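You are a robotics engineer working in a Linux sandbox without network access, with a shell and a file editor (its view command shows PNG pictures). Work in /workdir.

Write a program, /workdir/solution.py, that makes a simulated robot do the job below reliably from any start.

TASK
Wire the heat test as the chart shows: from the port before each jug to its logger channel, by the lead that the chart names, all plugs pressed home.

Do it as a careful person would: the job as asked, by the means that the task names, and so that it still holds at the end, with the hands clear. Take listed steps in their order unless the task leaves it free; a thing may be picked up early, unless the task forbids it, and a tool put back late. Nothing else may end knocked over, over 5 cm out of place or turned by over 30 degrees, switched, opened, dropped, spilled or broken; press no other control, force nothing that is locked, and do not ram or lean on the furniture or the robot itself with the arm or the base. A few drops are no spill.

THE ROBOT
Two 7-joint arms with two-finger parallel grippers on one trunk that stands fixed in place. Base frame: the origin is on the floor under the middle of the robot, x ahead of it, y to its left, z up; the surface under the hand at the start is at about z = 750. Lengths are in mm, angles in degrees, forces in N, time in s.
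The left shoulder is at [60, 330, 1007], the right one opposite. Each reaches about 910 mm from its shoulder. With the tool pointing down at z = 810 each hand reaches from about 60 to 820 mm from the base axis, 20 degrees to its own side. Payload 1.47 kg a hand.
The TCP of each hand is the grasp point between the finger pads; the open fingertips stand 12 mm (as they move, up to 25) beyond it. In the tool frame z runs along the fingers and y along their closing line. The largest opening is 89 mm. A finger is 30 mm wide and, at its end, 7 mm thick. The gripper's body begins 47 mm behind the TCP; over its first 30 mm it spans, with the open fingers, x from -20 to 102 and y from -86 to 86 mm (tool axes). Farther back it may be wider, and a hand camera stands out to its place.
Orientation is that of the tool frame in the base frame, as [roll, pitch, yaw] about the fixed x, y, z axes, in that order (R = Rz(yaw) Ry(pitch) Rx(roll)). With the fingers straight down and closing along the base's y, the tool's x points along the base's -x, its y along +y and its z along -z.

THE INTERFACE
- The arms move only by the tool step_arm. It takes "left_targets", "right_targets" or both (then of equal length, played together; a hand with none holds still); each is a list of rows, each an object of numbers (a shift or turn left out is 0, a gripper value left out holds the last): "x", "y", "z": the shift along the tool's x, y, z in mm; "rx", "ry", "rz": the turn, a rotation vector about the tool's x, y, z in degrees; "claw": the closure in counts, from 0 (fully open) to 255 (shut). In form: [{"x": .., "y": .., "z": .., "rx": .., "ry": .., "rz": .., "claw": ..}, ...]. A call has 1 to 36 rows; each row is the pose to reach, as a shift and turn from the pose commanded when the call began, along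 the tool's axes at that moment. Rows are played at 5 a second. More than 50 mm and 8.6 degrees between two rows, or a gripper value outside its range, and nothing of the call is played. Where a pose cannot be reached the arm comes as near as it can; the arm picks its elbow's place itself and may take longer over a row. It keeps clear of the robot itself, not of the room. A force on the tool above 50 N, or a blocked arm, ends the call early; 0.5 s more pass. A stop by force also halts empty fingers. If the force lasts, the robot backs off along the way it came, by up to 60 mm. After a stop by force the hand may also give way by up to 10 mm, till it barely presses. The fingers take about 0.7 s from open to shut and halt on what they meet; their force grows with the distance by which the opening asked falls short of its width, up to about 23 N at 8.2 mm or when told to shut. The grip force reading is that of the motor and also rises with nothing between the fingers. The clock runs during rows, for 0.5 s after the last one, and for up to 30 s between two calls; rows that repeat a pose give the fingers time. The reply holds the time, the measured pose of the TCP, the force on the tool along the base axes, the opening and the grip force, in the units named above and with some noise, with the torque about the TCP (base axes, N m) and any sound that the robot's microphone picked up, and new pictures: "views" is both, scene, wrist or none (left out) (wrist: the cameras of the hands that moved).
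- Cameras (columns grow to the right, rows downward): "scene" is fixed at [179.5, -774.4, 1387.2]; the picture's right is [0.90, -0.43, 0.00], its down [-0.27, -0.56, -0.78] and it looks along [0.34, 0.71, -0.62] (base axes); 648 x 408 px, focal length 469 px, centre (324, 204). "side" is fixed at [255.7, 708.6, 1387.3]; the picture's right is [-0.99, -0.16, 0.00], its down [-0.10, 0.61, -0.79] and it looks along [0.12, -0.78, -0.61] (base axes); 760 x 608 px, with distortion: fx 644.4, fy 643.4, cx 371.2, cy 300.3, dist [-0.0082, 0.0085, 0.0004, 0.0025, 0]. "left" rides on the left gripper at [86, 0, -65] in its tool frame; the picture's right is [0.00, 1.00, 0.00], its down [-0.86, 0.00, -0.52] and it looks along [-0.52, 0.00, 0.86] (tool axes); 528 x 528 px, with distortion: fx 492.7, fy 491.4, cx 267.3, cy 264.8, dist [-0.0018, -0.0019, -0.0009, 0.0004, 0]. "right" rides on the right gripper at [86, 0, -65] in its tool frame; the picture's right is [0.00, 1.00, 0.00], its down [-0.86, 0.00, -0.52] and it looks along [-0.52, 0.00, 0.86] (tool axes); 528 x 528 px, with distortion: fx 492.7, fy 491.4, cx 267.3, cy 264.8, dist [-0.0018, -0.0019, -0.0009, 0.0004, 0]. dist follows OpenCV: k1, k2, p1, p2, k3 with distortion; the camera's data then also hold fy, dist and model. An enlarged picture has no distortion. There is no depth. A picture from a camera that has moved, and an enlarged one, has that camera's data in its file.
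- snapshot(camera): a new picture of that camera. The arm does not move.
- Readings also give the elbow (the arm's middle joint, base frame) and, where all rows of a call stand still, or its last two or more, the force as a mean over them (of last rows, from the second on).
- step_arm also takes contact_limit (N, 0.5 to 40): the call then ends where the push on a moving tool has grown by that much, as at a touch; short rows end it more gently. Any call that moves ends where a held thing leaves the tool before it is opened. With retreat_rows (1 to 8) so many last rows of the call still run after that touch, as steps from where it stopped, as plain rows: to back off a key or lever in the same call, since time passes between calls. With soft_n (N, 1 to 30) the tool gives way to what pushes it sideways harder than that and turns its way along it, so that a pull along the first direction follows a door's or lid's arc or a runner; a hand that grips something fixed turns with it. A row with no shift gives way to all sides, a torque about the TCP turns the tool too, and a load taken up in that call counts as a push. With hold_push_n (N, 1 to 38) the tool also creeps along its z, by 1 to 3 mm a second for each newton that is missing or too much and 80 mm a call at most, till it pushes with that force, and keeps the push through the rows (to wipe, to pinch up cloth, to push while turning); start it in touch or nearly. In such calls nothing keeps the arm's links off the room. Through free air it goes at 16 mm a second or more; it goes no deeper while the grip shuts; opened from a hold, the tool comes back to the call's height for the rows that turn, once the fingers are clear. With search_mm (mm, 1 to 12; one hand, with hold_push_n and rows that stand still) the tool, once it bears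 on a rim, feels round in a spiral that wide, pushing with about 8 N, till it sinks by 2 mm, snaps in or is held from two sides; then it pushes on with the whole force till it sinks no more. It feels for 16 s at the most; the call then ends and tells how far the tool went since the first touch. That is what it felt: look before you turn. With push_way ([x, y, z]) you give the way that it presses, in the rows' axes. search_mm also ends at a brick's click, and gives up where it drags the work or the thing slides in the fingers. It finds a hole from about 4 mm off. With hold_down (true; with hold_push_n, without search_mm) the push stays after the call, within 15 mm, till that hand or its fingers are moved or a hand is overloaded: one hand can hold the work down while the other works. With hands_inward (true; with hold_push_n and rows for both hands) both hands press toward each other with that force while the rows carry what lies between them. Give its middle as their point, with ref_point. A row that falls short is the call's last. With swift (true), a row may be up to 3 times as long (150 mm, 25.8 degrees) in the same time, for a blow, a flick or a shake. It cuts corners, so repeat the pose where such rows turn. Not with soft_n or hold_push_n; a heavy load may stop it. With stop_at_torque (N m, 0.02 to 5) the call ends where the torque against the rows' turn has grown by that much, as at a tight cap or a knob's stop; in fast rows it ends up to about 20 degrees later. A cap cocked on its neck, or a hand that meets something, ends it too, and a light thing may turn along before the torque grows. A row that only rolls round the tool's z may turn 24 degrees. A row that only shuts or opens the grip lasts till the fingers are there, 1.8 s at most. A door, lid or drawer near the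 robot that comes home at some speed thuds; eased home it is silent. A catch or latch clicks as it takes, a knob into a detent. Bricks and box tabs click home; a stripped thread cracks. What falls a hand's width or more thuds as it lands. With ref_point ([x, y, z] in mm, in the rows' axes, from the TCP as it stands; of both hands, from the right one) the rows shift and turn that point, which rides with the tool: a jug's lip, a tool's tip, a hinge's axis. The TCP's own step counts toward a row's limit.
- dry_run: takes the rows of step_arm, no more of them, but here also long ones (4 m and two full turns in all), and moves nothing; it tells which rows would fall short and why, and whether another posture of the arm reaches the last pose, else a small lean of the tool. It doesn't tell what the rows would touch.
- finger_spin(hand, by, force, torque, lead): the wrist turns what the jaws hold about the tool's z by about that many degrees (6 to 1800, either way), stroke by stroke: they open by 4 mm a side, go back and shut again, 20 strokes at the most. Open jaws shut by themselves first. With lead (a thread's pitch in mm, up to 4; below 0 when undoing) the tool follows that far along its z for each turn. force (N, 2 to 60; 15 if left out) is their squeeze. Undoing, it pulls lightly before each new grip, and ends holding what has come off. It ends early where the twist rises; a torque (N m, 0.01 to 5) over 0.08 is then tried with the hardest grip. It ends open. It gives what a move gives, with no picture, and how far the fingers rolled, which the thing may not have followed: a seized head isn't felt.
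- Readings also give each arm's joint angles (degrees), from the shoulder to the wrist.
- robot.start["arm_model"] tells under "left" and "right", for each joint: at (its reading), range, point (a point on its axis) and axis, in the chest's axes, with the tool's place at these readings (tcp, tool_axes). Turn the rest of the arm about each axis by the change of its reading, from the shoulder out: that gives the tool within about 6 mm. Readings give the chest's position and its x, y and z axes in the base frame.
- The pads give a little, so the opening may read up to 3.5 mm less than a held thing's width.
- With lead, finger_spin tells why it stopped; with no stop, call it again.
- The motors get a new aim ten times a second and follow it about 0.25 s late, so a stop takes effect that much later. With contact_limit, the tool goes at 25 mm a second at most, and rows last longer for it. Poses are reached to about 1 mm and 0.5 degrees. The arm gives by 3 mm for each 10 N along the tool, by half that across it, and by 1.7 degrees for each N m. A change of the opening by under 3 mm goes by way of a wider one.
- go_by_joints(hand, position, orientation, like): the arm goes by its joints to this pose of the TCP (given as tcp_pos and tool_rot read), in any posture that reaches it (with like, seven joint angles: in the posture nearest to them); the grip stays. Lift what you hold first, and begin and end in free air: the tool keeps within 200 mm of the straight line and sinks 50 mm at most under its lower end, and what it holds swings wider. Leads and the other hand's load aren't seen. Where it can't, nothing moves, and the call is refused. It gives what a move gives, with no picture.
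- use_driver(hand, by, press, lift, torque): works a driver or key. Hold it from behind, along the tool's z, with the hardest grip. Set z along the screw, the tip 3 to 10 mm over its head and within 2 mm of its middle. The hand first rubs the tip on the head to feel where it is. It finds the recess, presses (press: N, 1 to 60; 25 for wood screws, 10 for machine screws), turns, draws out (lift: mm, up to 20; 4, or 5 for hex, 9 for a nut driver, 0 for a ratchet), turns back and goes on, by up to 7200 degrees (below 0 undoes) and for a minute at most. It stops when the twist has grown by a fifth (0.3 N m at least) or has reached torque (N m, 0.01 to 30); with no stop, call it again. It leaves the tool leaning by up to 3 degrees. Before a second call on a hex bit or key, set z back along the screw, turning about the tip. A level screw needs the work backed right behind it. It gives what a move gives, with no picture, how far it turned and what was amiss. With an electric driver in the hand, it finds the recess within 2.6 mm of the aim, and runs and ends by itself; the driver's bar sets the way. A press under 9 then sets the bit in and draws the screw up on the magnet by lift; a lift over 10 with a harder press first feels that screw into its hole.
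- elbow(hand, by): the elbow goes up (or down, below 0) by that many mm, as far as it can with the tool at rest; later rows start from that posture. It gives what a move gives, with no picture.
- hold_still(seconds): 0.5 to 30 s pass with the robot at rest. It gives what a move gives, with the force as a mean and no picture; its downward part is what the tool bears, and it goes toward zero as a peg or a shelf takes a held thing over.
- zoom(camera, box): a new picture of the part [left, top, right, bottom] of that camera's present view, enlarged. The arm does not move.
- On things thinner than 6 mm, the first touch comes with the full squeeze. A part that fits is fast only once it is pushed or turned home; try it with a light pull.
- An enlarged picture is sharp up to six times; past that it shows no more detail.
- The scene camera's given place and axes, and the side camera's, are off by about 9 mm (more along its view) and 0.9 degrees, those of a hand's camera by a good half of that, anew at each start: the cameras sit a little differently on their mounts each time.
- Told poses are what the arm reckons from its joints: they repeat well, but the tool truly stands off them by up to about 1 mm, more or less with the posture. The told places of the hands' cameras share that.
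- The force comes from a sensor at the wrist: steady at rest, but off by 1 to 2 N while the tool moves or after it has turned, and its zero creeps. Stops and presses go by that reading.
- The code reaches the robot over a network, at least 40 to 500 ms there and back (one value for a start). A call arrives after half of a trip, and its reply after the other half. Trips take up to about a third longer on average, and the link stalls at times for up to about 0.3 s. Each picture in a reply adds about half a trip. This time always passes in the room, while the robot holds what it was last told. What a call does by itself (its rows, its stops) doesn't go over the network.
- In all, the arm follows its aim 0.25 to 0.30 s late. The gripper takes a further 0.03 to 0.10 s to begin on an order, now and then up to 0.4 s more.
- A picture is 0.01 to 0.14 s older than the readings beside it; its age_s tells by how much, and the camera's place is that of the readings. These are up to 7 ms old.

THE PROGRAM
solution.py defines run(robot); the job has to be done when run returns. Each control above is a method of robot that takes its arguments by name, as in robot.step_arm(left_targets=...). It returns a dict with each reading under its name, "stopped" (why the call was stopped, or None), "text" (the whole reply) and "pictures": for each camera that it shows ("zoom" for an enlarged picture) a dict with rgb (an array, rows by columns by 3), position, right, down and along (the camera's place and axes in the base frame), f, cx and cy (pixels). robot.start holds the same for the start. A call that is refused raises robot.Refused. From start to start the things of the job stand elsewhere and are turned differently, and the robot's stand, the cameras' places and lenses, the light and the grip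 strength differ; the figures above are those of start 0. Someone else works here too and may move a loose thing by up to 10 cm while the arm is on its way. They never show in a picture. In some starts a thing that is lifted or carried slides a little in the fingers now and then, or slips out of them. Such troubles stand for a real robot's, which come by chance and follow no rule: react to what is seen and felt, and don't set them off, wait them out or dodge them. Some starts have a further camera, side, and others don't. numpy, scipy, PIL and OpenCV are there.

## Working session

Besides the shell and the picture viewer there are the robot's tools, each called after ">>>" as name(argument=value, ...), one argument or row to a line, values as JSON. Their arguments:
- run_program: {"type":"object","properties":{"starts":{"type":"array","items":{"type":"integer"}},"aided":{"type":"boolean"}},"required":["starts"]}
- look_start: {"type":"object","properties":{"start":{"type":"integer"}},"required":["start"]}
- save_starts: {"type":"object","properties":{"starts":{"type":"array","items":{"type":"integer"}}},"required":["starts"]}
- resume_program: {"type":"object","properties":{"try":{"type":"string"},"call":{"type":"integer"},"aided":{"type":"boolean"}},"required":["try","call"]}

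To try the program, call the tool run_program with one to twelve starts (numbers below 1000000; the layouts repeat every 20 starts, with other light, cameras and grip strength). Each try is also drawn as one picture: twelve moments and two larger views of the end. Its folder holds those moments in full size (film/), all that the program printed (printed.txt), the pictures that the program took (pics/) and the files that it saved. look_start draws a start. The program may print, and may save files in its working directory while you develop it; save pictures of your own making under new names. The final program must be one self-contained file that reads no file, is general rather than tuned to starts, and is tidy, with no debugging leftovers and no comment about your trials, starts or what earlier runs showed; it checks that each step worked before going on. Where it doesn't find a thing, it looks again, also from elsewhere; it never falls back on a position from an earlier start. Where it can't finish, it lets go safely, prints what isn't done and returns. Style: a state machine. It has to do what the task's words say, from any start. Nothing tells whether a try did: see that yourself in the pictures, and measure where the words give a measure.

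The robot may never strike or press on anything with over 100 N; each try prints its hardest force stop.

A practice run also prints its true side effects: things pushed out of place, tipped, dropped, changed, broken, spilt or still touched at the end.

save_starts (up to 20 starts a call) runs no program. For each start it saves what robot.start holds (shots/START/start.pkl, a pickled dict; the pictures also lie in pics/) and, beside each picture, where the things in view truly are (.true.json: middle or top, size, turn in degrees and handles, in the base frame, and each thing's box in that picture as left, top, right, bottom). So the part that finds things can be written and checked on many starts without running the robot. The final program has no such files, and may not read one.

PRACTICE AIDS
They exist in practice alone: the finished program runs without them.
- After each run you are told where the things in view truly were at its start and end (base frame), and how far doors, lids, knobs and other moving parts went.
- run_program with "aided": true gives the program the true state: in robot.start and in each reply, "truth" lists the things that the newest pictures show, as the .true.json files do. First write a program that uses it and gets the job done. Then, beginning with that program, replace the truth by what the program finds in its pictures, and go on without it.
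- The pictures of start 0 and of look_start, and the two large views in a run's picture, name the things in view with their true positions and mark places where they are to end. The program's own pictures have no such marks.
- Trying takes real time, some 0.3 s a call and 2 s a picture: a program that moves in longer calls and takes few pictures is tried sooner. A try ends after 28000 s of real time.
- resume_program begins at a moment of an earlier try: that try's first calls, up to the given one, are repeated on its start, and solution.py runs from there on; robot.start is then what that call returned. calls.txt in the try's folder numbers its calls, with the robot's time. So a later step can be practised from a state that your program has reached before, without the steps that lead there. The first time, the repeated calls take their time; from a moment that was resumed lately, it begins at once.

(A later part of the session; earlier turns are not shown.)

```bash
cd /workdir && sed -n 268,330p parts/70_job.py && cat dev/lib.py && cat dev/mklog.py && ls runs | tail -50 && ls dev
```

```text
    def choose(self):
        """Go on with a lead, or take the one nearest the board. One that gives trouble or sags badly waits."""
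        waiting = [colour for colour in filter(self.open_sockets, self.wiring) if self.tries[colour] < TRIES_PER_LEAD]
        if not waiting:
            return self.inspect
        self.colour = min(waiting, key=lambda colour: (self.tries[colour] // 9, len(self.open_sockets(colour)),
                                                       not self.sags_clear(colour), -self.lanes[colour]))
        self.tries[self.colour] += 1
        self.loose = [plug for plug in self.loose if self.open_sockets(plug.colour)]
        self.socket = next((socket for socket in self.open_sockets(self.colour) if socket in self.filled), None)
        return self.find if self.socket is None else self.revisit

    def find(self):
        """Look for a loose plug of the lead, its port's end first: on the table, then all round the board."""
        sockets, port = self.open_sockets(self.colour), self.wiring[self.colour][0]
        port_side = np.sign(SOCKETS[port, 1])
        hands = sorted(SIDE, key=lambda hand: (SIDE[hand] == port_side) != (port in sockets))
        for (looks, *search), hand in itertools.product([(PLUG_LOOKS,), (STRAY_LOOKS, (12, 36, 62), 20)], hands):
            for view in self.tour(hand, looks):
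                for plug in self.note_plugs(view, *search):
                    if plug.colour == self.colour and not self.ruled_out(plug):
                        self.plug, self.views["plug"] = plug, [view]
                        self.socket = sockets[0 if self.board.from_base(plug.shoulder)[1] * port_side > 0 else -1]
                        return self.close_in
        self.mistaken.clear()
        self.tries[self.colour] += 2
        return self.choose

    def close_in(self):
        """Look at the plug from near and from another side, which tells its height and tilt."""
        views, middle, pose = self.views["plug"], self.plug.at(-15.0), Grasp().pose(self.plug)
        ray = unit(middle - views[0].place)
        beside = [pose.shifted(pose.axes @ [0, y, -100]) for y in (65, -65)
                  if self.plug.way[1] * SIDE[self.hand] > 0.5]
        around = [camera_pose(middle, 300, -heading * SIDE[self.hand], 30) for heading in (85, 45, 0)]
        options = [pose for group in (beside, around) for pose in sorted(
            group, key=lambda pose: -angle_between(ray, middle - pose.to_base(CAMERA_IN_TOOL)))]
        if not any(self.go(pose, opening=AJAR) for pose in options):
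            return self.choose
        views.append(self.rig.look(self.hand))
        across = unit(np.cross(Z, self.plug.way))
        shifts = np.array([2 * across, 2 * np.cross(ray, across), 4 * ray])
        plug = fit_plug(views, self.plug, shifts, [4 * Z, 4 * across])
        for tilt in (0, 40, 80, -40) if plug.score < 0.9 else ():
            way = turn(across, tilt) @ self.plug.way
            wide = fit_plug(views, replace(plug, shoulder=middle + 15 * way, way=way), shifts * [[1], [1], [5]],
                            [10 * np.cross(way, across), 20 * across], stiffness=0.001)
            plug = wide if wide.score > plug.score + 0.03 else plug
        if tail_contrast(views, plug.reversed()) > tail_contrast(views, plug):
            plug = fit_plug(views, plug.reversed(), shifts, [4 * Z, 4 * across])
        if plug.score < (0.65 if LEAD_HUES[self.colour] else 0.8) or colour_of(views[-1], plug) != self.colour:
            self.mistaken.append(self.plug)
            return self.choose
        self.plug = self.levelled(plug) or plug
        return self.plan

    def plan(self):
        """Choose a grasp with room to pinch the plug, or at least to drag it, and bring a hand over it."""
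        space, plug = self.space(on_table=True), self.plug
        leftward = plug.way[1] + self.board.from_base(plug.shoulder)[1] / 500
        failed = [grasp for colour, grasp in self.grasps if colour == self.colour]
        for lowest, grasp in itertools.product((4.5, 11), GRASPS):
            if grasp in failed or sum(other.along == grasp.along for other in failed) > 2 or any(
import glob,pickle,time,sys,json,re,os
exec(''.join(open(f).read() for f in sorted(glob.glob('/workdir/parts/*.py'))))
sys.path.insert(0,'/workdir/dev')
from mont import mont
np.set_printoptions(precision=1,suppress=True,linewidth=170)
def loadrun(d):
    log,extra=pickle.load(open(d+'/log.pkl','rb'))
    st=extra.get('start') or pickle.load(open('/workdir/shots/%s/start.pkl'%re.search(r'start(\d+)',d)[1],'rb'))
    class R: start=st
    rig=Rig(R); rig.mounts=extra.get('mounts') or rig.mounts
    extra['views0']=[rig.view(h,st['pictures'][h]) for h in SIDE if 'rgb' in st['pictures'][h]]; extra['rig']=rig
    for e in log:
        for k,p in e['pictures'].items():
            p['rgb']=cv2.imdecode(p['rgb'],1)
            h=k if k in SIDE else e['hand']
            if h not in SIDE: continue
            rig.reading=e['reading']; e['view']=rig.view(h,p)
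    S=[e['view'] for e in log if e['tag']=='survey' and 'view' in e]
    if extra.get('gains') or S and extra.get('board'):
        rig.gains=extra['gains']=extra.get('gains') or {h:colour_gains([v for v in S if v.hand==h],Board(*extra['board'])) for h in SIDE}
        for e in log:
            if 'view' in e: rig.correct(e['view'])
    return log,extra
def draw(view,plugs,im=None,scale=1):
    if im is None: im=cv2.resize(view.rgb[:,:,::-1].astype(np.uint8),None,fx=scale,fy=scale,interpolation=cv2.INTER_CUBIC)
    for p in plugs:
        uv=view.project(p.shoulder+OUTLINE_POINTS[:,:3]@outline_frames(view,p.shoulder[None],p.way[None])[0])
        for u in (uv+.5)*scale-.5: cv2.circle(im,(int(u[0]*16),int(u[1]*16)),16,(255,255,0),-1,cv2.LINE_AA,4)
    return im
# mklog.py RUN : makes a log.pkl (calibration only) for a run without the tap
exec(open('/workdir/dev/lib.py').read())
d='runs/'+sys.argv[1]; st=pickle.load(open('/workdir/shots/%s/start.pkl'%re.search(r'start(\d+)',d)[1],'rb'))
class R: start=st
rig=Rig(R)
def pic(f):
    p=json.load(open(f[:-4]+'.json')); p['rgb']=cv2.imread(f)[:,:,::-1]; return p
F=[f for f in sorted(glob.glob(d+'/pics/*.png')) if '/000_' not in f]
boards={}
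for h,G in (('left',F[1:5]),('right',F[6:10])):
    V=[rig.start_view(h)]+[rig.view(h,pic(f)) for f in G]
    for v in V[1:]: v.opening=44.8
    boards[h],rig.mounts[h]=fit_camera(V); rig.gains[h]=colour_gains(V,boards[h])
print(boards,rig.mounts)
pickle.dump(([],dict(board=(boards['left'].origin,boards['left'].yaw),boards={h:(b.origin,b.yaw) for h,b in boards.items()},mounts=rig.mounts,gains=rig.gains,start=st)),open(d+'/log.pkl','wb'))
029_start111
030_start113
031_start111
031_start113
031_start65
031_start67
031_start68
031_start71
031_start73
031_start77
031_start85
031_start88
031_start91
031_start93
032_start91
033_start65
034_start93
035_start91
036_start91
037_start91
038_start91
039_start65
040_start93
041_start115
041_start116
041_start117
041_start118
041_start119
041_start120
041_start121
041_start122
041_start123
041_start125
041_start127
041_start128
042_start124
042_start126
042_start129
042_start130
042_start134
043_start140
043_start141
043_start142
043_start143
043_start144
043_start145
043_start146
043_start147
043_start148
043_start149
a1.py
a2.py
base.py
boards.pkl
cal1.py
cal2.py
cal3.py
cam.py
colstat.py
e1.py
e2.py
e3.py
e4.py
e5.py
e6.py
ed.py
findreg.py
fing.pkl
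flip.py
flip2.py
flush.py
idx.py
kin.py
lib.py
mk.sh
mklog.py
mkres.py
mont.py
np.sh
pm.py
poke.py
prd.py
press.py
rip.py
rips.py
sets.py
show.py
sidev.py
snapf.py
starts.py
swing.py
t.sh
tap.py
tilt.py
times.py
tr.sh
trapped.py
u5.py
util.py
wb.py
wb2.py
wb3.py
wb4.py
why.py
wit.py
x_comb.py
x_drop.py
x_go.py
x_hold.py
x_side.py
x_twist.py
x_zoom.py
```

```bash
cd /workdir && cat parts/10_geometry.py parts/50_rig.py
```

```text
"""Wire the heat test as its chart shows.

The hand cameras find the board (which also calibrates them), read the chart and find the plugs.
A lying plug is taken with the hand leaning 45 degrees toward its cable; leaning 45 degrees the
other way, the same grip holds it upright over its socket, where it is pressed in till it snaps.
Lengths are in mm, angles in degrees, forces in N.
"""
import itertools
from collections import Counter
from dataclasses import dataclass, replace

import cv2
import numpy as np
from scipy import ndimage
from scipy.optimize import least_squares
from scipy.spatial.transform import Rotation

X, Y, Z = np.eye(3)
SIDE = {"left": 1, "right": -1}
OTHER = {"left": "right", "right": "left"}
TABLE_Z = 750.0
TOOL_DOWN = np.diag([-1.0, 1.0, -1.0])

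# The board's frame has its origin on the table under the middle of the row of channels.
CHANNELS = np.array([[0.0, 75.0 - 30.0 * i, 55.0] for i in range(6)])
PORTS = np.array([[-28.0, y, 39.0] for y in (275.0, 165.0, -165.0, -275.0)])
SOCKETS = np.vstack([CHANNELS, PORTS])
SOCKET_RADIUS = 3.6


# ---------------------------------------------------------------- geometry and cameras

def unit(v):
    v = np.asarray(v, float)
    return v / np.linalg.norm(v, axis=-1, keepdims=True)


def turn(axis, degrees):
    return Rotation.from_rotvec(np.asarray(axis) * degrees, degrees=True).as_matrix()


def turn_between(a, b):
    """Rotation vector that takes orientation a to b, in a's axes."""
    return Rotation.from_matrix(a.T @ b).as_rotvec(degrees=True)


def angle_between(a, b):
    return float(np.degrees(np.arccos(np.clip(unit(a) @ unit(b), -1, 1))))


def sample(image, uv):
    """Interpolated values of an image at pixel places of any shape."""
    flat = np.asarray(uv, np.float32).reshape(-1, 2)
    padded = np.pad(flat, ((0, 1024 - len(flat) % 1024), (0, 0))).reshape(-1, 1024, 2)
    values = cv2.remap(image, padded, None, cv2.INTER_LINEAR, borderMode=cv2.BORDER_REPLICATE)
    return values.reshape(-1, *image.shape[2:])[:len(flat)].reshape(*uv.shape[:-1], *image.shape[2:])


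@dataclass
class Pose:
    place: np.ndarray
    axes: np.ndarray

    def shifted(self, by):
        return Pose(self.place + by, self.axes)

    def to_base(self, points):
        return np.asarray(points) @ self.axes.T + self.place

    def from_base(self, points):
        return (np.asarray(points) - self.place) @ self.axes

    def steps_to(self, goal, mm, degrees):
        shift, spin = goal.place - self.place, turn_between(self.axes, goal.axes)
        count = max(1, int(np.ceil(max(np.linalg.norm(shift) / mm, np.linalg.norm(spin) / degrees))))
        return [Pose(self.place + shift * k / count, self.axes @ turn(spin, k / count))
                for k in range(1, count + 1)]

    def row_to(self, goal):
        values = np.r_[self.from_base(goal.place), turn_between(self.axes, goal.axes)]
        return dict(zip(("x", "y", "z", "rx", "ry", "rz"), values.tolist()))

    def near(self, other, mm, degrees):
        return (np.linalg.norm(self.place - other.place) < mm
                and np.linalg.norm(turn_between(self.axes, other.axes)) < degrees)


def told_camera(picture):
    axes = np.c_[picture["right"], picture["down"], picture["along"]]
    return Pose(np.array(picture["position"], float), Rotation.from_matrix(axes).as_matrix())


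class View:
    """A hand camera's picture, with the tool's pose and the fingers' opening at that time."""

    def __init__(self, picture, hand, tool, opening):
        self.rgb = self.raw = np.ascontiguousarray(picture["rgb"], np.float32)
        self.hand, self.tool, self.opening = hand, tool, opening
        self.told = told_camera(picture)
        self.focal = np.array([picture["f"], picture.get("fy", picture["f"])], float)
        self.centre = np.array([picture["cx"], picture["cy"]], float) - 0.5
        self.distortion = np.array(picture.get("dist", np.zeros(5)), float)
        self.place, self.axes = self.told.place, self.told.axes

    def remount(self, mount):
        """Allow for the camera's shift and turn from its told place."""
        self.place = self.told.place + self.told.axes @ mount[:3]
        self.axes = self.told.axes @ turn(mount[3:], 1)

    def balance(self, gains):
        """Take out the camera's colour cast; overexposed values stay at the top."""
        channels = [np.interp(values, [0, 225 / max(gain, 1), 255], [0, 225 * min(gain, 1), 255])
                    for values, gain in zip(cv2.split(self.raw), gains)]
        self.rgb = np.dstack(channels).astype(np.float32)

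    def project(self, points):
        local = (np.asarray(points) - self.place) @ self.axes
        flat = np.clip(local[..., :2] / np.maximum(local[..., 2:], 1.0), -2, 2)
        x, y = flat[..., 0], flat[..., 1]
        k1, k2, p1, p2, k3 = self.distortion
        r2 = x * x + y * y
        gain = 1 + r2 * (k1 + r2 * (k2 + r2 * k3)) + 2 * (p1 * y + p2 * x)
        return np.stack([x * gain + p2 * r2, y * gain + p1 * r2], -1) * self.focal + self.centre

    def rays(self, uv):
        flat = (np.asarray(uv, float) - self.centre) / self.focal
        ideal = cv2.undistortPoints(flat.reshape(-1, 1, 2), np.eye(3), self.distortion)[:, 0]
        return unit(np.c_[ideal, np.ones(len(ideal))] @ self.axes.T).reshape(*flat.shape[:-1], 3)

    def inside(self, uv, margin=2):
        size = np.array(self.rgb.shape[1::-1])
        return ((uv >= margin) & (uv <= size - 1 - margin)).all(-1)

    def shows(self, points):
        """Whether all these points are in the picture and clear of the corners that open fingers hide."""
        uv = self.project(points)
        across, down = ((uv - self.centre) / self.focal).T
        return bool((self.inside(uv) & ((abs(across) < 0.34) | (down < 0.2))).all())

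    def colours(self, points):
        """The colours seen toward these points, and which of the points are in the picture."""
        uv = self.project(points)
        return sample(self.rgb, uv), self.inside(uv)


def level_grid(xs, ys, z):
    gx, gy = np.meshgrid(xs, ys, indexing="ij")
    return np.dstack([gx, gy, np.full(gx.shape, float(z))])


# ---------------------------------------------------------------- moving and looking

CAMERA_IN_TOOL = np.array([86.0, 0.0, -65.0])
CAMERA_LEAN = 31.2
WORK_POSTURE = np.array([-45.0, -30.0, 75.0, 120.0, 10.0, 70.0, 115.0])
REST_POSTURE = np.array([-45.0, 0.0, 0.0, 100.0, -10.0, 70.0, 80.0])


def camera_pose(target, distance, heading, slant):
    """The tool's pose whose camera looks at target along heading, slant degrees off straight down."""
    axes = turn(Z, heading) @ turn(Y, CAMERA_LEAN - slant) @ TOOL_DOWN
    along = turn(Z, heading) @ turn(Y, -slant) @ -Z
    return Pose(np.asarray(target) - distance * along - axes @ CAMERA_IN_TOOL, axes)


def closure(opening):
    """The gripper's counts for an opening."""
    return int(round(np.interp(opening, [0, 16.1, 32.9, 54.1, 88.8], [255, 210, 160, 100, 0])))


class ArmModel:
    """An arm's kinematics, to choose postures with room in all joints."""

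    def __init__(self, start, hand):
        model, chest = start["arm_model"][hand], np.array(start["chest position"])
        self.side = SIDE[hand]
        self.zero, self.limits = np.array(model["at"]), np.array(model["range"])
        self.points, self.axes = np.array(model["point"]) + chest, unit(model["axis"])
        self.tool = Pose(np.array(model["tcp"]) + chest,
                         Rotation.from_matrix(np.array(model["tool_axes"]).T).as_matrix())

    def forward(self, joints):
        """For rows of joint angles: tool places, tool axes, and the joints' points and axes."""
        spin, shift = np.tile(np.eye(3), (len(joints), 1, 1)), np.zeros((len(joints), 3))
        points, axes = [], []
        for point, axis, angles in zip(self.points, self.axes, (joints - self.zero).T):
            points.append(spin @ point + shift)
            axes.append(spin @ axis)
            spin = spin @ turn(angles[:, None] * axis, 1)
            shift = points[-1] - spin @ point
        return spin @ self.tool.place + shift, spin @ self.tool.axes, np.stack(points, 1), np.stack(axes, 1)

    def solve(self, pose, joints, rounds=40, margin=10):
        """Bring rows of joint angles to a pose; also tells which of them got there."""
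        for _ in range(rounds):
            place, axes, points, hinges = self.forward(joints)
            error = np.c_[(pose.place - place) / 300,
                          Rotation.from_matrix(pose.axes @ axes.transpose(0, 2, 1)).as_rotvec()]
            effect = np.concatenate([np.cross(hinges, place[:, None] - points) / 300, hinges], 2)
            normal = effect.transpose(0, 2, 1) @ effect + 1e-3 * np.eye(6)
            step = (effect @ np.linalg.solve(normal, error[..., None]))[..., 0]
            step /= np.maximum(1, abs(step).max(1) / 0.4)[:, None]
            joints = np.clip(joints + np.degrees(step), self.limits[:, 0] + margin, self.limits[:, 1] - margin)
        return joints, np.linalg.norm(error, axis=1) < 0.01

    def posture(self, pose, like=WORK_POSTURE):
        """Joint angles near like for a pose, elbow up and on its own side, or None."""
        seeds = like + np.random.default_rng(0).normal(0, 35, (60, 7))
        joints, reached = self.solve(pose, seeds)
        elbows = self.forward(joints)[2][:, 3]
        joints = joints[reached & (elbows[:, 2] > 1050) & (elbows[:, 1] * self.side > 50)]
        if len(joints) == 0:
            return None
        room = np.minimum(joints - self.limits[:, 0], self.limits[:, 1] - joints)
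        strain = ((joints - like) ** 2 + 10 * np.maximum(40 - room, 0) ** 2).sum(1)
        return joints[strain.argmin()]


class Rig:
    """The robot's calls in terms of base-frame poses; keeps the newest readings and sounds."""

    def __init__(self, robot):
        self.robot, self.reading = robot, robot.start
        self.mounts = {hand: np.zeros(6) for hand in SIDE}
        self.gains = {hand: np.ones(3) for hand in SIDE}
        self.arms = {hand: ArmModel(robot.start, hand) for hand in SIDE}
        self.sounds = Counter()
        self.shut = dict.fromkeys(SIDE, False)  # whether the fingers were last told to shut
        self.space = None                       # what a swing has to clear, once that is known
        self.tool_in_camera = {}
        for hand in SIDE:
            camera, tool = told_camera(robot.start["pictures"][hand]), self.pose(hand)
            self.tool_in_camera[hand] = Pose(camera.from_base(tool.place), camera.axes.T @ tool.axes)

    def view(self, hand, picture):
        camera, tool = told_camera(picture), self.tool_in_camera[hand]
        tool = Pose(camera.to_base(tool.place), camera.axes @ tool.axes)
        view = View(picture, hand, tool, self.width(hand))
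        self.correct(view)
        return view

    def correct(self, view):
        view.remount(self.mounts[view.hand])
        view.balance(self.gains[view.hand])

    def start_view(self, hand):
        return self.view(hand, self.robot.start["pictures"][hand])

    def act(self, control, **arguments):
        """Call one of the robot's controls that move; tells whether it ran to its end."""
        try:
            self.reading = control(**arguments)
        except self.robot.Refused:
            return False
        for line in self.reading["text"].splitlines():
            if line.startswith("heard:"):
                self.sounds.update(word.strip() for word in line[6:].split(","))
        return not self.reading["stopped"]

    def pose(self, hand):
        axes = Rotation.from_euler("xyz", self.reading[f"{hand}_tool_rot"], degrees=True).as_matrix()
        return Pose(np.array(self.reading[f"{hand}_tcp_pos"], float), axes)

    def force(self, hand):
        return np.array(self.reading[f"{hand}_contact_force"], float)

    def width(self, hand):
        return self.reading[f"{hand}_width"]

    def play(self, hand, rows, **options):
        if "claw" in rows[0]:
            self.shut[hand] = rows[0]["claw"] == closure(0)
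        return self.act(self.robot.step_arm, **{f"{hand}_targets": rows}, **options)

    def move(self, hand, *goals, step=40.0, opening=None, settle=0, **options):
        """Go along straight lines through these poses; tells whether the last was reached."""
        path = [self.pose(hand)]
        for goal in goals:
            path += path[-1].steps_to(goal, step, 7.5)
        path = path[1:] + path[-1:] * settle
        for first in range(0, len(path), 22):
            here = self.pose(hand)
            if not here.near(path[first], 49, 8.5):
                return False
            rows = [here.row_to(pose) for pose in path[first:first + 22]]
            if opening is not None:
                rows[0]["claw"] = closure(opening)
            if not self.play(hand, rows, **options):
                return False
        return self.pose(hand).near(goals[-1], 6, 3)

    def can_move(self, hand, *goals):
        path = [self.pose(hand)]
        for goal in goals:
            path += path[-1].steps_to(goal, 100, 15)
        try:
            reply = self.robot.dry_run(**{f"{hand}_targets": [path[0].row_to(pose) for pose in path[1:]]})
        except self.robot.Refused:
            return False
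        return "every row is in reach" in reply["text"]

    def swing(self, hand, goal, like=WORK_POSTURE):
        """Go to a pose by the joints, into a roomy posture near like; higher up if the jugs are in the way."""
        arm, joints = self.arms[hand], np.array([self.reading[f"{hand}_joint angles"]])
        for lift in (0, 80, 160):
            start, end = self.pose(hand).shifted(lift * Z), goal.shifted(lift * Z)
            posture = arm.posture(end, like)
            if posture is None:
                continue
            sweep = map(Pose, *arm.forward(np.linspace(arm.solve(start, joints, margin=0)[0][0], posture, 12))[:2])
            if self.space and any(self.space.room(pose, OPEN) < 10 for pose in (goal, *sweep)):
                continue
            if lift:
                self.move(hand, start)
            angles = Rotation.from_matrix(end.axes).as_euler("xyz", degrees=True)
            arrived = self.act(self.robot.go_by_joints, hand=hand, position=end.place.tolist(),
                               orientation=angles.tolist(), like=posture.tolist()) and self.pose(hand).near(end, 6, 3)
            return arrived and (not lift or self.move(hand, goal))
        return False

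    def travel(self, hand, goal, **options):
        """Go to a pose through free air: in a straight line if the joints allow, else by the joints."""
        return (self.can_move(hand, goal) or self.swing(hand, goal)) and self.move(hand, goal, **options)

    def nudge(self, hand, shift):
        """Shift the commanded pose, keeping any push that it exerts; gives the force at rest after it."""
        rows = [dict(zip("xyz", (part * shift @ self.pose(hand).axes).tolist())) for part in (0.5, 1, 1, 1)]
        self.play(hand, rows)
        return self.force(hand)

    def grip(self, hand, opening):
        self.play(hand, [{"claw": closure(opening)}])

    def look(self, hand):
        return self.view(hand, self.robot.snapshot(camera=hand)["pictures"][hand])

    def zoom(self, hand):
        """The middle third of this hand's view, enlarged."""
        height, width = self.robot.start["pictures"][hand]["rgb"].shape[:2]
        box = [width // 3, height // 3, 2 * width // 3, 2 * height // 3]
        return self.view(hand, self.robot.zoom(camera=hand, box=box)["pictures"]["zoom"])
```

```bash
cd /workdir && cat dev/cal3.py; ls shots | tr '\n' ' '; ls runs/043_start145 runs/043_start145/pics | head -50; head -40 runs/043_start145/calls.txt; nproc
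```

```text
exec(open('/workdir/dev/lib.py').read())
def calibrate1(views, board, reaches=(14,14,6,3)):
    def unpack(p):
        for view in views:
            view.remount(p[4:])
        return Board(p[:3], p[3]), p[4:]
    def misses(p):
        places = unpack(p)[0].to_base(SOCKETS)
        sightings = [(view, places[k], uv) for view, k, uv in sockets] + fingers
        return np.reshape([(view.project(place) - uv) / view.focal * np.linalg.norm(place - view.place)
                           for view, place, uv in sightings], (-1, 2))
    start = fit = np.r_[board.origin, board.yaw, np.zeros(6)]
    spread = np.array([50, 50, 1, 10, 4, 4, 6, 0.5, 0.5, 0.5])
    for reach in reaches:
        places = unpack(fit)[0].to_base(SOCKETS)
        sockets = [(view, k, uv) for view in views for k, place in enumerate(places)
                   if (uv := find_socket(view, place, reach)) is not None]
        fingers = [(view, finger_points(view, side, FINGER_EDGES[0, 0]), uv) for view in views for side in (1, -1)
                   if abs(view.opening - SURVEY_OPENING) < 3 and (uv := find_finger(view, side, reach)) is not None]
        fit = least_squares(lambda p: np.r_[misses(p).ravel(), 0.6 * (p - start) / spread],
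                            fit, loss="soft_l1", f_scale=0.7).x
    m=np.linalg.norm(misses(fit), axis=1)
    return (*unpack(fit), len(sockets), (m[:len(sockets)]<1.5).sum(), len(fingers), np.median(m[:len(sockets)]))
A=[];B=[]
for d in sorted(sum((glob.glob('runs/'+a+'*') for a in sys.argv[1:]),[])):
    if not os.path.exists(d+'/log.pkl'): continue
    log,ex=loadrun(d)
    S=[e['view'] for e in log if e['tag']=='survey'][-10:]
    if len(S)<10: continue
    J=Board(*ex['board'])
    for h in SIDE:
        V=[v for v in ex['views0']+[S[i] for i in (1,2,3,6,7,8,4,9)] if v.hand==h]
        for v in V: v.remount(np.zeros(6)); v.balance(np.ones(3))
        b0=find_board(V)
        if not b0: print(d,h,'no board'); continue
        b,m,*st=calibrate1(V,b0,(14,6,3))
        a_,b_=[],[]
        for e in log:
            if e['tag']=='align' and 'zoom' not in e['pictures'] and e['view'].hand==h:
                v=e['view']; v.remount(ex['mounts'][h]); o1=socket_offset(v,J.to_base(SOCKETS[e['socket']]))
                v.remount(m); o2=socket_offset(v,b.to_base(SOCKETS[e['socket']]))
                if o1.any() and o2.any(): a_.append(np.linalg.norm(o1)); b_.append(np.linalg.norm(o2))
        A+=a_;B+=b_
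        print(d[5:],h[0],'rough',(b0.origin-b.origin)[:2],'db',b.origin-J.origin,'dm',m-ex['mounts'][h],st[:3],'%.2f'%st[3],'off %.2f %.2f'%(np.mean(a_),np.mean(b_)),flush=True)
print(np.mean(A),np.mean(B),np.percentile(A,[90,99]),np.percentile(B,[90,99]))
0 1 10 11 12 13 14 145 15 16 17 18 19 2 3 4 40 41 42 44 45 46 47 48 49 5 50 51 52 53 54 55 56 57 58 59 6 60 7 8 9 runs/043_start145:
calls.txt
film
film.png
log.pkl
pics
printed.txt
solution.py

runs/043_start145/pics:
000_left.json
000_left.png
000_right.json
000_right.png
000_scene.json
000_scene.png
000_side.json
000_side.png
007_left.json
007_left.png
012_left.json
012_left.png
015_left.json
015_left.png
019_left.json
019_left.png
023_left.json
023_left.png
030_right.json
030_right.png
035_right.json
035_right.png
038_right.json
038_right.png
042_right.json
042_right.png
046_right.json
046_right.png
051_right.json
051_right.png
055_right.json
055_right.png
060_right.json
060_right.png
078_zoom.json
078_zoom.png
080_right.json
080_right.png
097_right.json
097_right.png
1 7.8 s go_by_joints
2 12.7 s go_by_joints
3 12.9 s dry_run
4 14.1 s step_arm
5 14.2 s snapshot
6 18.2 s go_by_joints
7 18.4 s dry_run
8 20.1 s step_arm
9 20.3 s snapshot
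10 20.6 s dry_run
11 22.5 s step_arm
12 22.7 s snapshot
13 23.0 s dry_run
14 25.2 s step_arm
15 25.3 s snapshot
16 27.2 s go_by_joints
17 27.5 s dry_run
18 28.6 s step_arm
19 28.8 s snapshot
20 30.8 s go_by_joints
21 35.6 s go_by_joints
22 35.8 s dry_run
23 37.0 s step_arm
24 37.1 s snapshot
25 41.0 s go_by_joints
26 41.2 s dry_run
27 42.3 s step_arm
28 42.5 s snapshot
29 42.9 s dry_run
30 44.8 s step_arm
31 45.0 s snapshot
32 45.3 s dry_run
33 47.7 s step_arm
34 47.9 s snapshot
35 49.7 s go_by_joints
36 49.9 s dry_run
37 51.0 s step_arm
38 51.2 s snapshot
39 70.9 s go_by_joints
40 71.1 s dry_run
2
```

```bash
cd /workdir && cat parts/30_plugs.py parts/60_plans.py; cat dev/tap.py dev/mk.sh dev/x_go.py dev/np.sh
```

```text
# ---------------------------------------------------------------- colours and plugs

# Hue and its tolerance; white has no hue.
LEAD_HUES = {"yellow": (51, 15), "orange": (22, 11), "purple": (278, 30), "white": None}
BODY_RADIUS, BODY_LENGTH, PIN_RADIUS, PIN_LENGTH = 7.5, 30.0, 3.0, 30.0


@dataclass
class Plug:
    colour: str
    shoulder: np.ndarray  # where the pin leaves the body
    way: np.ndarray       # toward the pin's tip
    score: float = 0.0

    def at(self, along):
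        return self.shoulder + np.multiply.outer(along, self.way)

    def reversed(self):
        return replace(self, shoulder=self.at(-BODY_LENGTH), way=-self.way)

    def out_of(self, tool):
        """This plug, given in the tool's frame, in the base frame."""
        return replace(self, shoulder=tool.to_base(self.shoulder), way=tool.axes @ self.way)

    def within(self, tool):
        return replace(self, shoulder=tool.from_base(self.shoulder), way=self.way @ tool.axes)


def ramp(value, low, high):
    return np.clip((value - low) / (high - low), 0, 1)


def likeness(rgb, colour, palest=0.05):
    """How much each pixel looks like a lead of this colour, 0 to 1. A hue counts from saturation palest on."""
    hsv = cv2.cvtColor(np.asarray(rgb, np.float32).reshape(-1, 1, 3), cv2.COLOR_RGB2HSV)
    hue, saturation, value = np.moveaxis(hsv.reshape(rgb.shape), -1, 0)
    if LEAD_HUES[colour] is None:
        return ramp(saturation, 0.32, 0.17) * ramp(value, 60, 190)
    middle, tolerance = LEAD_HUES[colour]
    hue = hue - 42 * np.maximum(0.7 - saturation, 0)  # glare pales a colour and raises its hue
    burnt = ramp(rgb[..., 1], 235, 250) * ramp(saturation, 0.38, 0.32)  # overexposed, orange and yellow look alike
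    off = abs((hue - middle + 180) % 360 - 180) / (tolerance * (1 + burnt))
    return ramp(off, 1.3, 0.8) * ramp(saturation, palest, palest + 0.2) * ramp(value, 20, 60)


def outline_frames(view, shoulders, ways):
    """Per plug pose: its axis, the way across it in the picture, and the way toward the camera."""
    across = np.cross(ways, view.place - shoulders)
    across /= np.linalg.norm(across, axis=1, keepdims=True) + 1e-9
    return np.stack([ways, across, np.cross(across, ways)], 1)


def side_edge(first, last, offset):
    return [(along, offset, 0, 0, 1, 0) for along in np.linspace(first, last, 6)]


def end_edge(along):
    return [(along, BODY_RADIUS * np.sin(a), BODY_RADIUS * np.cos(a), 1, 0, 0) for a in np.linspace(-0.9, 0.9, 6)]


def tip_edge():
    return [(PIN_LENGTH + PIN_RADIUS * (np.cos(a) - 1), PIN_RADIUS * np.sin(a), 0, np.cos(a), np.sin(a), 0)
            for a in np.linspace(-0.7, 0.7, 6)]


# The parts of a plug's outline, as points and normals in the outline frame, and their weights.
OUTLINE_POINTS = np.vstack([side_edge(-27, -3, BODY_RADIUS), side_edge(-27, -3, -BODY_RADIUS),
                            side_edge(4, 26, PIN_RADIUS), side_edge(4, 26, -PIN_RADIUS),
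                            end_edge(0), end_edge(-BODY_LENGTH), tip_edge()])
OUTLINE_WEIGHTS = np.array([0.18, 0.18, 0.11, 0.11, 0.16, 0.16, 0.1])
PINLESS_WEIGHTS = np.array([0.25, 0.25, 0, 0, 0.2, 0.3, 0])
BODY_POINTS = np.array([(a, b, 5.0) for a in (-26, -19, -11, -4) for b in (-5.5, -2.0, 2.0, 5.5)])
SLEEVE_POINTS = np.array([(-34.5, 0, 3.5), (-36.5, 0, 3.0)])
CABLE_POINTS = np.array([(a, b, 1.5) for a, sway in ((-45, 3), (-65, 12)) for b in np.linspace(-sway, sway, 9)])


def surface_match(view, colour, shoulders, ways, tail=True):
    """Per plug pose, 0 to 1: has the body the lead's colour, with dark sleeve and cable as its tail?"""
    frames = outline_frames(view, shoulders, ways)
    body, seen = view.colours(shoulders[:, None] + BODY_POINTS @ frames)
    match = (likeness(body, colour) * seen).mean(1)
    if not tail:
        return match
    sleeve, _ = view.colours(shoulders[:, None] + SLEEVE_POINTS @ frames)
    cable, _ = view.colours(shoulders[:, None] + CABLE_POINTS @ frames)
    darkness = ramp(sleeve.max(2).mean(1) / (body.max(2).mean(1) + 1), 0.9, 0.5)
    cable = ramp(likeness(cable, colour).reshape(len(ways), 2, -1).max(2), 0, 0.6)
    return match * (0.3 + 0.7 * darkness) * (0.4 + 0.6 * cable[:, 0]) * (0.6 + 0.4 * cable[:, 1])


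def outline_match(view, shoulders, ways, slack, pin=True):
    """Per plug pose, 0 to 1: does the picture change across its outline, within slack mm?"""
    frames = outline_frames(view, shoulders, ways)
    slack = max(slack, 0.8 * np.linalg.norm(shoulders[0] - view.place) / view.focal[0])
    points, normals = OUTLINE_POINTS[:, :3], OUTLINE_POINTS[:, 3:]
    inner, _ = view.colours(shoulders[:, None] + (points - slack * normals) @ frames)
    outer, seen = view.colours(shoulders[:, None] + (points + slack * normals) @ frames)
    change = np.linalg.norm(np.sqrt(outer) - np.sqrt(inner), axis=2) * seen
    parts = (change / (change + 2.0)).reshape(len(ways), len(OUTLINE_WEIGHTS), -1).mean(2)
    return np.exp(np.log(parts + 0.1) @ (OUTLINE_WEIGHTS if pin else PINLESS_WEIGHTS)) - 0.1


def fit_plug(views, plug, shifts, turns, pivot=-15.0, stiffness=0.004, tail=True, pin=True):
    """The plug's pose that matches the views best.

    The rows of shifts (mm) and turns (rotation vectors, about the axis point at pivot) are the
    ways in which it may differ from the pose given, each as long as the difference to expect.
    tail and pin tell whether these parts are in sight.
    """
    shifts, turns = np.reshape(shifts, (-1, 3)), np.reshape(turns, (-1, 3))
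    random = np.random.default_rng(0)
    count = len(shifts) + len(turns)
    best = np.zeros((1, count))
    for spread, slack in zip(np.geomspace(1.0, 0.02, 9), np.geomspace(2.0, 0.3, 9)):
        tries = np.vstack([best, random.choice(best, 500) + spread * random.normal(size=(500, count))])
        ways = turn(tries[:, len(shifts):] @ turns, 1) @ plug.way
        shoulders = plug.at(pivot) + tries[:, :len(shifts)] @ shifts - pivot * ways
        scores = np.mean([0.5 * surface_match(view, plug.colour, shoulders, ways, tail)
                          + outline_match(view, shoulders, ways, slack, pin) for view in views], 0)
        order = np.argsort(stiffness * (tries ** 2).sum(1) - scores)[:20]
        best = tries[order]
    return Plug(plug.colour, shoulders[order[0]], ways[order[0]], scores[order[0]])


def colours_on(view, plug, points):
    """The colours seen at these points of the plug's outline frame."""
    return view.colours(plug.shoulder + points @ outline_frames(view, plug.shoulder[None], plug.way[None])[0])[0]


def colour_of(view, plug, palest=0.22):
    """The lead whose colour the plug's body has in a near view; white if too little of it has a strong hue."""
    body, least = colours_on(view, plug, BODY_POINTS), 0.2 if LEAD_HUES[plug.colour] else 0.4
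    return max(LEAD_HUES, key=lambda colour: likeness(body, colour, palest).mean() if LEAD_HUES[colour] else least)


def tail_contrast(views, plug):
    """How much brighter the cable is than the sleeve. A pin that is taken for them shows no such step."""
    points = level_grid(-BODY_LENGTH - np.array([5, 6.5, 8, 12.5, 14, 15.5]), np.linspace(-1.5, 1.5, 5), 2.5)
    sleeve, cable = np.transpose([colours_on(view, plug, points).max(2).reshape(2, -1).mean(1) for view in views])
    return np.log((cable + 20) / (sleeve + 20)).sum()


def find_plugs(view, colour, spots, tilt):
    """Plugs of this colour seen on a level grid of spots, which may be tilted by about so much."""
    headings = turn(np.arange(0, 360, 10.0)[:, None] * Z, 1) @ X
    plan, seen = view.colours(spots)
    middles = spots[cv2.blur(likeness(plan, colour) * seen, (5, 5)) > 0.5]
    if len(middles) == 0:
        return []
    sleeves, _ = view.colours(middles[:, None] - 20.5 * headings + 3 * Z)
    rows, columns = np.nonzero(sleeves.max(2) < 0.82 * view.colours(middles)[0].max(1)[:, None])
    if len(rows) == 0:
        return []
    ways = headings[columns]
    shoulders = middles[rows] + ways * BODY_LENGTH / 2
    surface = surface_match(view, colour, shoulders, ways)
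    keep = np.argsort(-surface)[:6000]
    scores = surface[keep] * outline_match(view, shoulders[keep], ways[keep], 2.0)
    guesses = [Plug(colour, shoulders[k], ways[k], score) for k, score in zip(keep, scores) if score > 0.15]
    return [fit_plug([view], guess, np.diag([2.5, 2.5, 0.3 * tilt]), [6 * Z, tilt * np.cross(Z, guess.way)])
            for guess in distinct(guesses, 0.0)[:6] if view.shows(guess.at([-46, -10, 30]))]


def distinct(plugs, along):
    """The best of each bunch of plugs whose axis points at along lie together."""
    kept = []
    for plug in sorted(plugs, key=lambda p: -p.score):
        if all(np.linalg.norm(plug.at(along) - other.at(along)) > 12 for other in kept):
            kept.append(plug)
    return kept


# ---------------------------------------------------------------- grasps and free space

OPEN, AJAR, SNUG = 88.8, 23.0, 19.0
FINGERTIP = np.array([0.0, 0.0, 25.0])

# Solids are boxes (low corner, high corner) grown by a radius. These stand fixed in the board's frame:
# the table, the plate, the logger, the ports and the jugs with their probes.
FIXTURES = ([((-2000, -2000, -100), (2000, 2000, 0), 0), ((-55, -335, 0), (160, 335, 9), 0),
             ((-47, -96, 0), (53, 96, 55), 0)]
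            + [((-47, y - 24, 0), (-9, y + 24, z), 0) for _, y, z in PORTS]
            + [((75, y, 0), (75, y, top), radius) for _, y, _ in PORTS for top, radius in ((100, 54), (190, 48))])
# Each jug's probe wire comes into its port from the front, on the right of the socket.
PROBE_WIRES = [((-55, y - 20, z), (-28, y - 12, z + 23), 0) for _, y, z in PORTS]


def hand_solids(opening):
    """The fingers, knuckles, palm, camera and wrist in the tool's frame, each with a step to sample it by."""
    pad = opening / 2
    half = [((-15, pad, 5), (15, pad + 7.5, 25), 4),
            ((-15, pad, -20), (15, pad + 13, 5), 7),
            ((-18, pad, -50), (18, pad + 42, -22), 12),
            ((-22, 0, -130), (32, 60, -47), 20),
            ((-62, 0, -128), (-30, 30, -86), 20),
            ((78, 0, -98), (110, 22, -62), 16),
            ((-45, 0, -280), (45, 45, -130), 30)]
    return [(*np.sort(np.multiply(corners, [1, side, 1]), 0), step) for *corners, step in half for side in (1, -1)]


def box_points(low, high, step):
    spans = [np.linspace(a, b, int(np.ceil((b - a) / step)) + 1) for a, b in zip(low, high)]
    return np.stack(np.meshgrid(*spans), -1).reshape(-1, 3)


def box_distances(points, boxes):
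    """From each point (rows) to each box (columns), below zero inside it."""
    low, high = (np.array([box[corner] for box in boxes], np.float32) for corner in (0, 1))
    points = points.astype(np.float32)[:, None]
    gaps = np.maximum(low - points, points - high)
    return np.linalg.norm(np.maximum(gaps, 0), axis=2) + np.minimum(gaps.max(2), 0)


class Space:
    """What the hand has to keep clear of: the fixtures and these plugs, each as a row of beads."""

    def __init__(self, board, plugs=(), fixtures=FIXTURES):
        beads = [(a, BODY_RADIUS) for a in np.arange(-28, 0, 4)] + [(a, PIN_RADIUS) for a in np.arange(-39, 30, 3)]
        self.board, self.fixtures = board, fixtures
        self.beads = np.reshape([plug.at(along) for plug in plugs for along, _ in beads], (-1, 3))
        self.radii = np.reshape([radius for _ in plugs for _, radius in beads], (-1, 1))

    def room(self, pose, opening):
        """The hand's least distance from the solids, below zero where it is inside one."""
        hand = hand_solids(opening)
        points = self.board.from_base(pose.to_base(np.vstack([box_points(*solid) for solid in hand])))
        nearest = (box_distances(points, self.fixtures) - [radius for _, _, radius in self.fixtures]).min()
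        return (box_distances(pose.from_base(self.beads), hand) - self.radii).min(initial=nearest)

    def admits(self, poses, opening):
        """Whether the hand stays clear on straight lines from the first of these poses through the others."""
        return all(self.room(pose, opening) > 0
                   for here, goal in itertools.pairwise(poses) for pose in here.steps_to(goal, 20, 6))


@dataclass(frozen=True)
class Grasp:
    """A way to pinch a plug. With the default place, lean and facing it can go into a socket."""
    along: float = -15.5  # where on the plug's axis the fingertips' middle is
    lean: float = 45.0    # of the hand, away from its camera
    facing: int = 1       # 1 with the camera toward the pin, -1 toward the cable
    roll: float = 0.0     # round the plug's axis
    spare: float = 8.0    # between the open fingers and the plug

    @property
    def inserts(self):
        return (self.along, self.lean, self.facing) == (Grasp.along, Grasp.lean, Grasp.facing)

    @property
    def width(self):
        return 2 * (BODY_RADIUS if self.along < 0 else PIN_RADIUS)

    @property
    def opening(self):
        return self.width + self.spare

    def up(self, plug):
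        """The side from which the fingers come: the top, or the front of a plug that hangs."""
        side = Z if abs(plug.way[2]) < 0.8 else -X
        return turn(plug.way, self.roll) @ unit(side - (side @ plug.way) * plug.way)

    def pose(self, plug, height=0.0):
        """The tool's pose, so far short of where the fingers reach the underside of the plug's body."""
        way, up = self.facing * plug.way, self.up(plug)
        axes = np.c_[way, np.cross(way, up), -up] @ turn(Y, self.lean)
        tip = plug.at(self.along) + (15 * abs(np.sin(np.radians(self.lean))) - BODY_RADIUS + height) * up
        return Pose(tip - axes @ FINGERTIP, axes)

    def held(self, colour):
        """A plug held just so, in the tool's frame."""
        plug = Plug(colour, np.zeros(3), X)
        return plug.within(self.pose(plug))


# The grasps to choose from, the best first. Those that cannot insert serve to lay a plug out afresh.
GRASPS = ([Grasp(roll=roll, spare=spare) for roll in (0, 12, -12, 35, -35) for spare in (8, 4.5)]
          + [Grasp(along, lean, facing, roll, spare) for roll, spare in ((0, 6), (0, 3), (12, 5), (-12, 5))
             for along, lean, facing in itertools.product((-15, 17, 27, -25), (0, 25, 45, -25, -45), (1, -1))])


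def holding_pose(held, tip, way, side):
    """The tool's pose that gives the held plug this tip and way, with the hand on this side of it."""
    normal = unit(np.cross(Y, held.way))
    normal *= -np.sign(normal[2])
    axes = np.c_[way, side, np.cross(way, side)] @ np.c_[held.way, normal, np.cross(held.way, normal)].T
    return Pose(tip - axes @ held.at(PIN_LENGTH), axes)




# ---- development tap: logs every call and keeps the pictures
import pickle as _pickle, time as _time, traceback as _tb
class Tap:
    def __init__(s,robot):
        s._r=robot; s.start=robot.start; s.Refused=robot.Refused; s.log=[]; s.n=0; s.tag=None; s.f=open('trace.txt','w'); s.last=robot.start; s.truth=None; s.job=None
    def __getattr__(s,name):
        fn=getattr(s._r,name)
        def call(**kw):
            s.n+=1
            h=kw.get('hand') or kw.get('camera') or ('left' if 'left_targets' in kw else 'right')
            try: r=fn(**kw)
            except s.Refused as e:
                print(s.n,name,h,'REFUSED',e,file=s.f,flush=True); raise
            opt={k:(len(v) if 'targets' in k else v) for k,v in kw.items() if k not in('hand','camera','position','orientation','like','push_way')}
            if 'left_tcp_pos' in r:
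                s.last=r
                print(s.n,name,h,opt,'t',r['time'],r[h+'_tcp_pos'],r[h+'_tool_rot'],'F',r[h+'_contact_force'],'w',r[h+'_width'],'q',[round(a) for a in r[h+'_joint angles']],'e',r[h+'_ft_torque'],[t[:200] for t in r['text'].split('chest axes')[1].split('\n')[1:]] or '',file=s.f,flush=True)
            else: print(s.n,name,h,opt,r['text'][:200].replace('\n',' '),'pic',len(s.log),file=s.f,flush=True)
            if r.get('pictures'):
                s.truth=r.get('truth')
                pics={k:{**p,'rgb':cv2.imencode('.png',np.ascontiguousarray(p['rgb']))[1]} for k,p in r['pictures'].items()}
                j=s.job; pl=lambda p:p and (p.colour,p.shoulder,p.way,p.score)
                s.log.append(dict(tag=s.tag,n=s.n,hand=h,pictures=pics,truth=r.get('truth'),reading={k:v for k,v in s.last.items() if k not in('pictures','text')},colour=j.colour,socket=j.socket,plug=pl(j.plug),held=pl(j.held),seated=set(j.seated)))
            return r
        return call
def run(robot):
    global fit_plug
    tap=Tap(robot)
    if OLD: tap.start=OLD['start']
    job=tap.job=Job(tap)
    if OLD:
        job.rig.reading=robot.hold_still(seconds=.5); job.board=Board(*OLD['board']); job.boards={h:Board(*OLD.get('boards',{}).get(h,OLD['board'])) for h in SIDE}; job.rig.space=Space(job.board); job.rig.mounts=OLD['mounts']; job.rig.gains=OLD.get('gains') or job.rig.gains
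        job.wiring={'yellow':(6,1),'white':(7,4),'orange':(8,0),'purple':(9,3)}; job.lanes=dict(yellow=-230,white=-185,orange=-140,purple=-95)
    np.set_printoptions(precision=1,suppress=True,linewidth=170)
    def true(p):
        T=[(p.at(-5)-t['centre'],t['tilt']) for t in tap.truth or [] if t['name']==p.colour+' plug']
        return 'err %s tilt %s'%min(T,key=lambda t:np.linalg.norm(t[0])) if T else ''
    fp=fit_plug
    def fit_plug(views,plug,*a,**k):
        p=fp(views,plug,*a,**k)
        if tap.tag not in('read','find') or p.score>.7: print('     fit',p.colour,job.board.from_base(p.shoulder),'head',round(np.degrees(np.arctan2(p.way[1],p.way[0]))),'tilt',round(angle_between(p.way,-Z),1),'s',round(p.score,2),'moved',p.shoulder-plug.shoulder,true(p),file=tap.f)
        return p
    seq=[]; prouds=[]
    def wrap(name):
        fn=getattr(job,name)
        def state(*a):
            tap.tag=name; seq.append(name if name!='find' else '\n'+job.colour); print('==',name,job.colour,job.hand,job.socket,job.grasp if name=='aim' and job.grasp!=Grasp() else '',file=tap.f,flush=True)
            r=fn(*a)
            if name=='align': print('     mouth',job.board.from_base(job.mouth)-SOCKETS[job.socket],'held',job.held.at(-25.),round(np.degrees(np.arctan2(job.held.way[2],job.held.way[0])),1),file=tap.f)
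            if name=='verify': prouds.append('%.1f/%.2f'%(job.plug.shoulder[2]-job.mouths[job.socket][2],job.plug.score))
            after(job,tap,name)
            return r
        setattr(job,name,state)
    names=list(Job.__dict__)
    for n in names[names.index('survey'):names.index('finish')+1]: wrap(n)
    try: main(job,tap)
    except Exception: print(_tb.format_exc())
    finally:
        print(' '.join(seq).replace('close_in plan aim pinch lift carry align enter press release verify withdraw choose','OK').replace('OK \n','OK; '),'| t',tap.last['time'],'calls',tap.n,'pics',len(tap.log),dict(job.rig.sounds),*prouds)
        _pickle.dump((tap.log,dict(board=job.board and (job.board.origin,job.board.yaw),boards={h:(b.origin,b.yaw) for h,b in job.boards.items()},mounts=job.rig.mounts,gains=job.rig.gains,start=tap.start)),open('log.pkl','wb'))
def after(job,tap,name): pass
OLD=None
def main(job,tap): job.run()
def go_on(state):
    while state: state=state()
def done(job,*sockets):
    for k in sockets: job.filled[k]='left' if k in(0,3,6,7) else 'right'; job.seated.add(k); job.mouths[k]=job.board.to_base(SOCKETS[k])
def plugs(job,tap,c): return [t['centre'] for t in tap.truth if t['name']==c+' plug']
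mk () 
{ 
    ( echo "CASE=$2";
    cat dev/${3:-x_twist.py} ) > /tmp/x.py;
    python3 dev/mkres.py $1 /tmp/x.py
}
def main(job,tap):
    rig=job.rig; h=job.hand=CASE['hand']; job.board=job.boards[h]; done(job,*CASE['done']); k=job.socket=CASE['socket']; job.filled[k]=h; job.colour=CASE['colour']
    for j in job.filled: job.mouths[j]=job.boards[job.filled[j]].to_base(SOCKETS[j]+[0,0,CASE.get('dz',0)])
    job.pressed|=job.seated; job.mouth=job.mouths[k]; job.grasp=Grasp(); job.held=Grasp().held(job.colour)
    job.heading=job.headings()[0]; job.regrips[k]=CASE.get('count',0)
    job.wiring={c:s for c,s in job.wiring.items() if s[1] in job.filled}
    go_on(job.verify)
#!/bin/bash
awk '/^== /{p=0} /^== press/{p=1} !p' runs/$1/trace.txt | sed -E "s/ e \[[^]]*\]//; s/ q \[[^]]*\]//; s/'contact_limit': /c/; s/stopped in row [0-9]+ \((left|right) hand\): //; s/'(right|left)_targets': //; s/the force on the tool changed by as much as was asked.*/TOUCH/; s/step_arm //" | grep -v "every row is in reach\|snapshot" | cut -c1-${2:-170}
```

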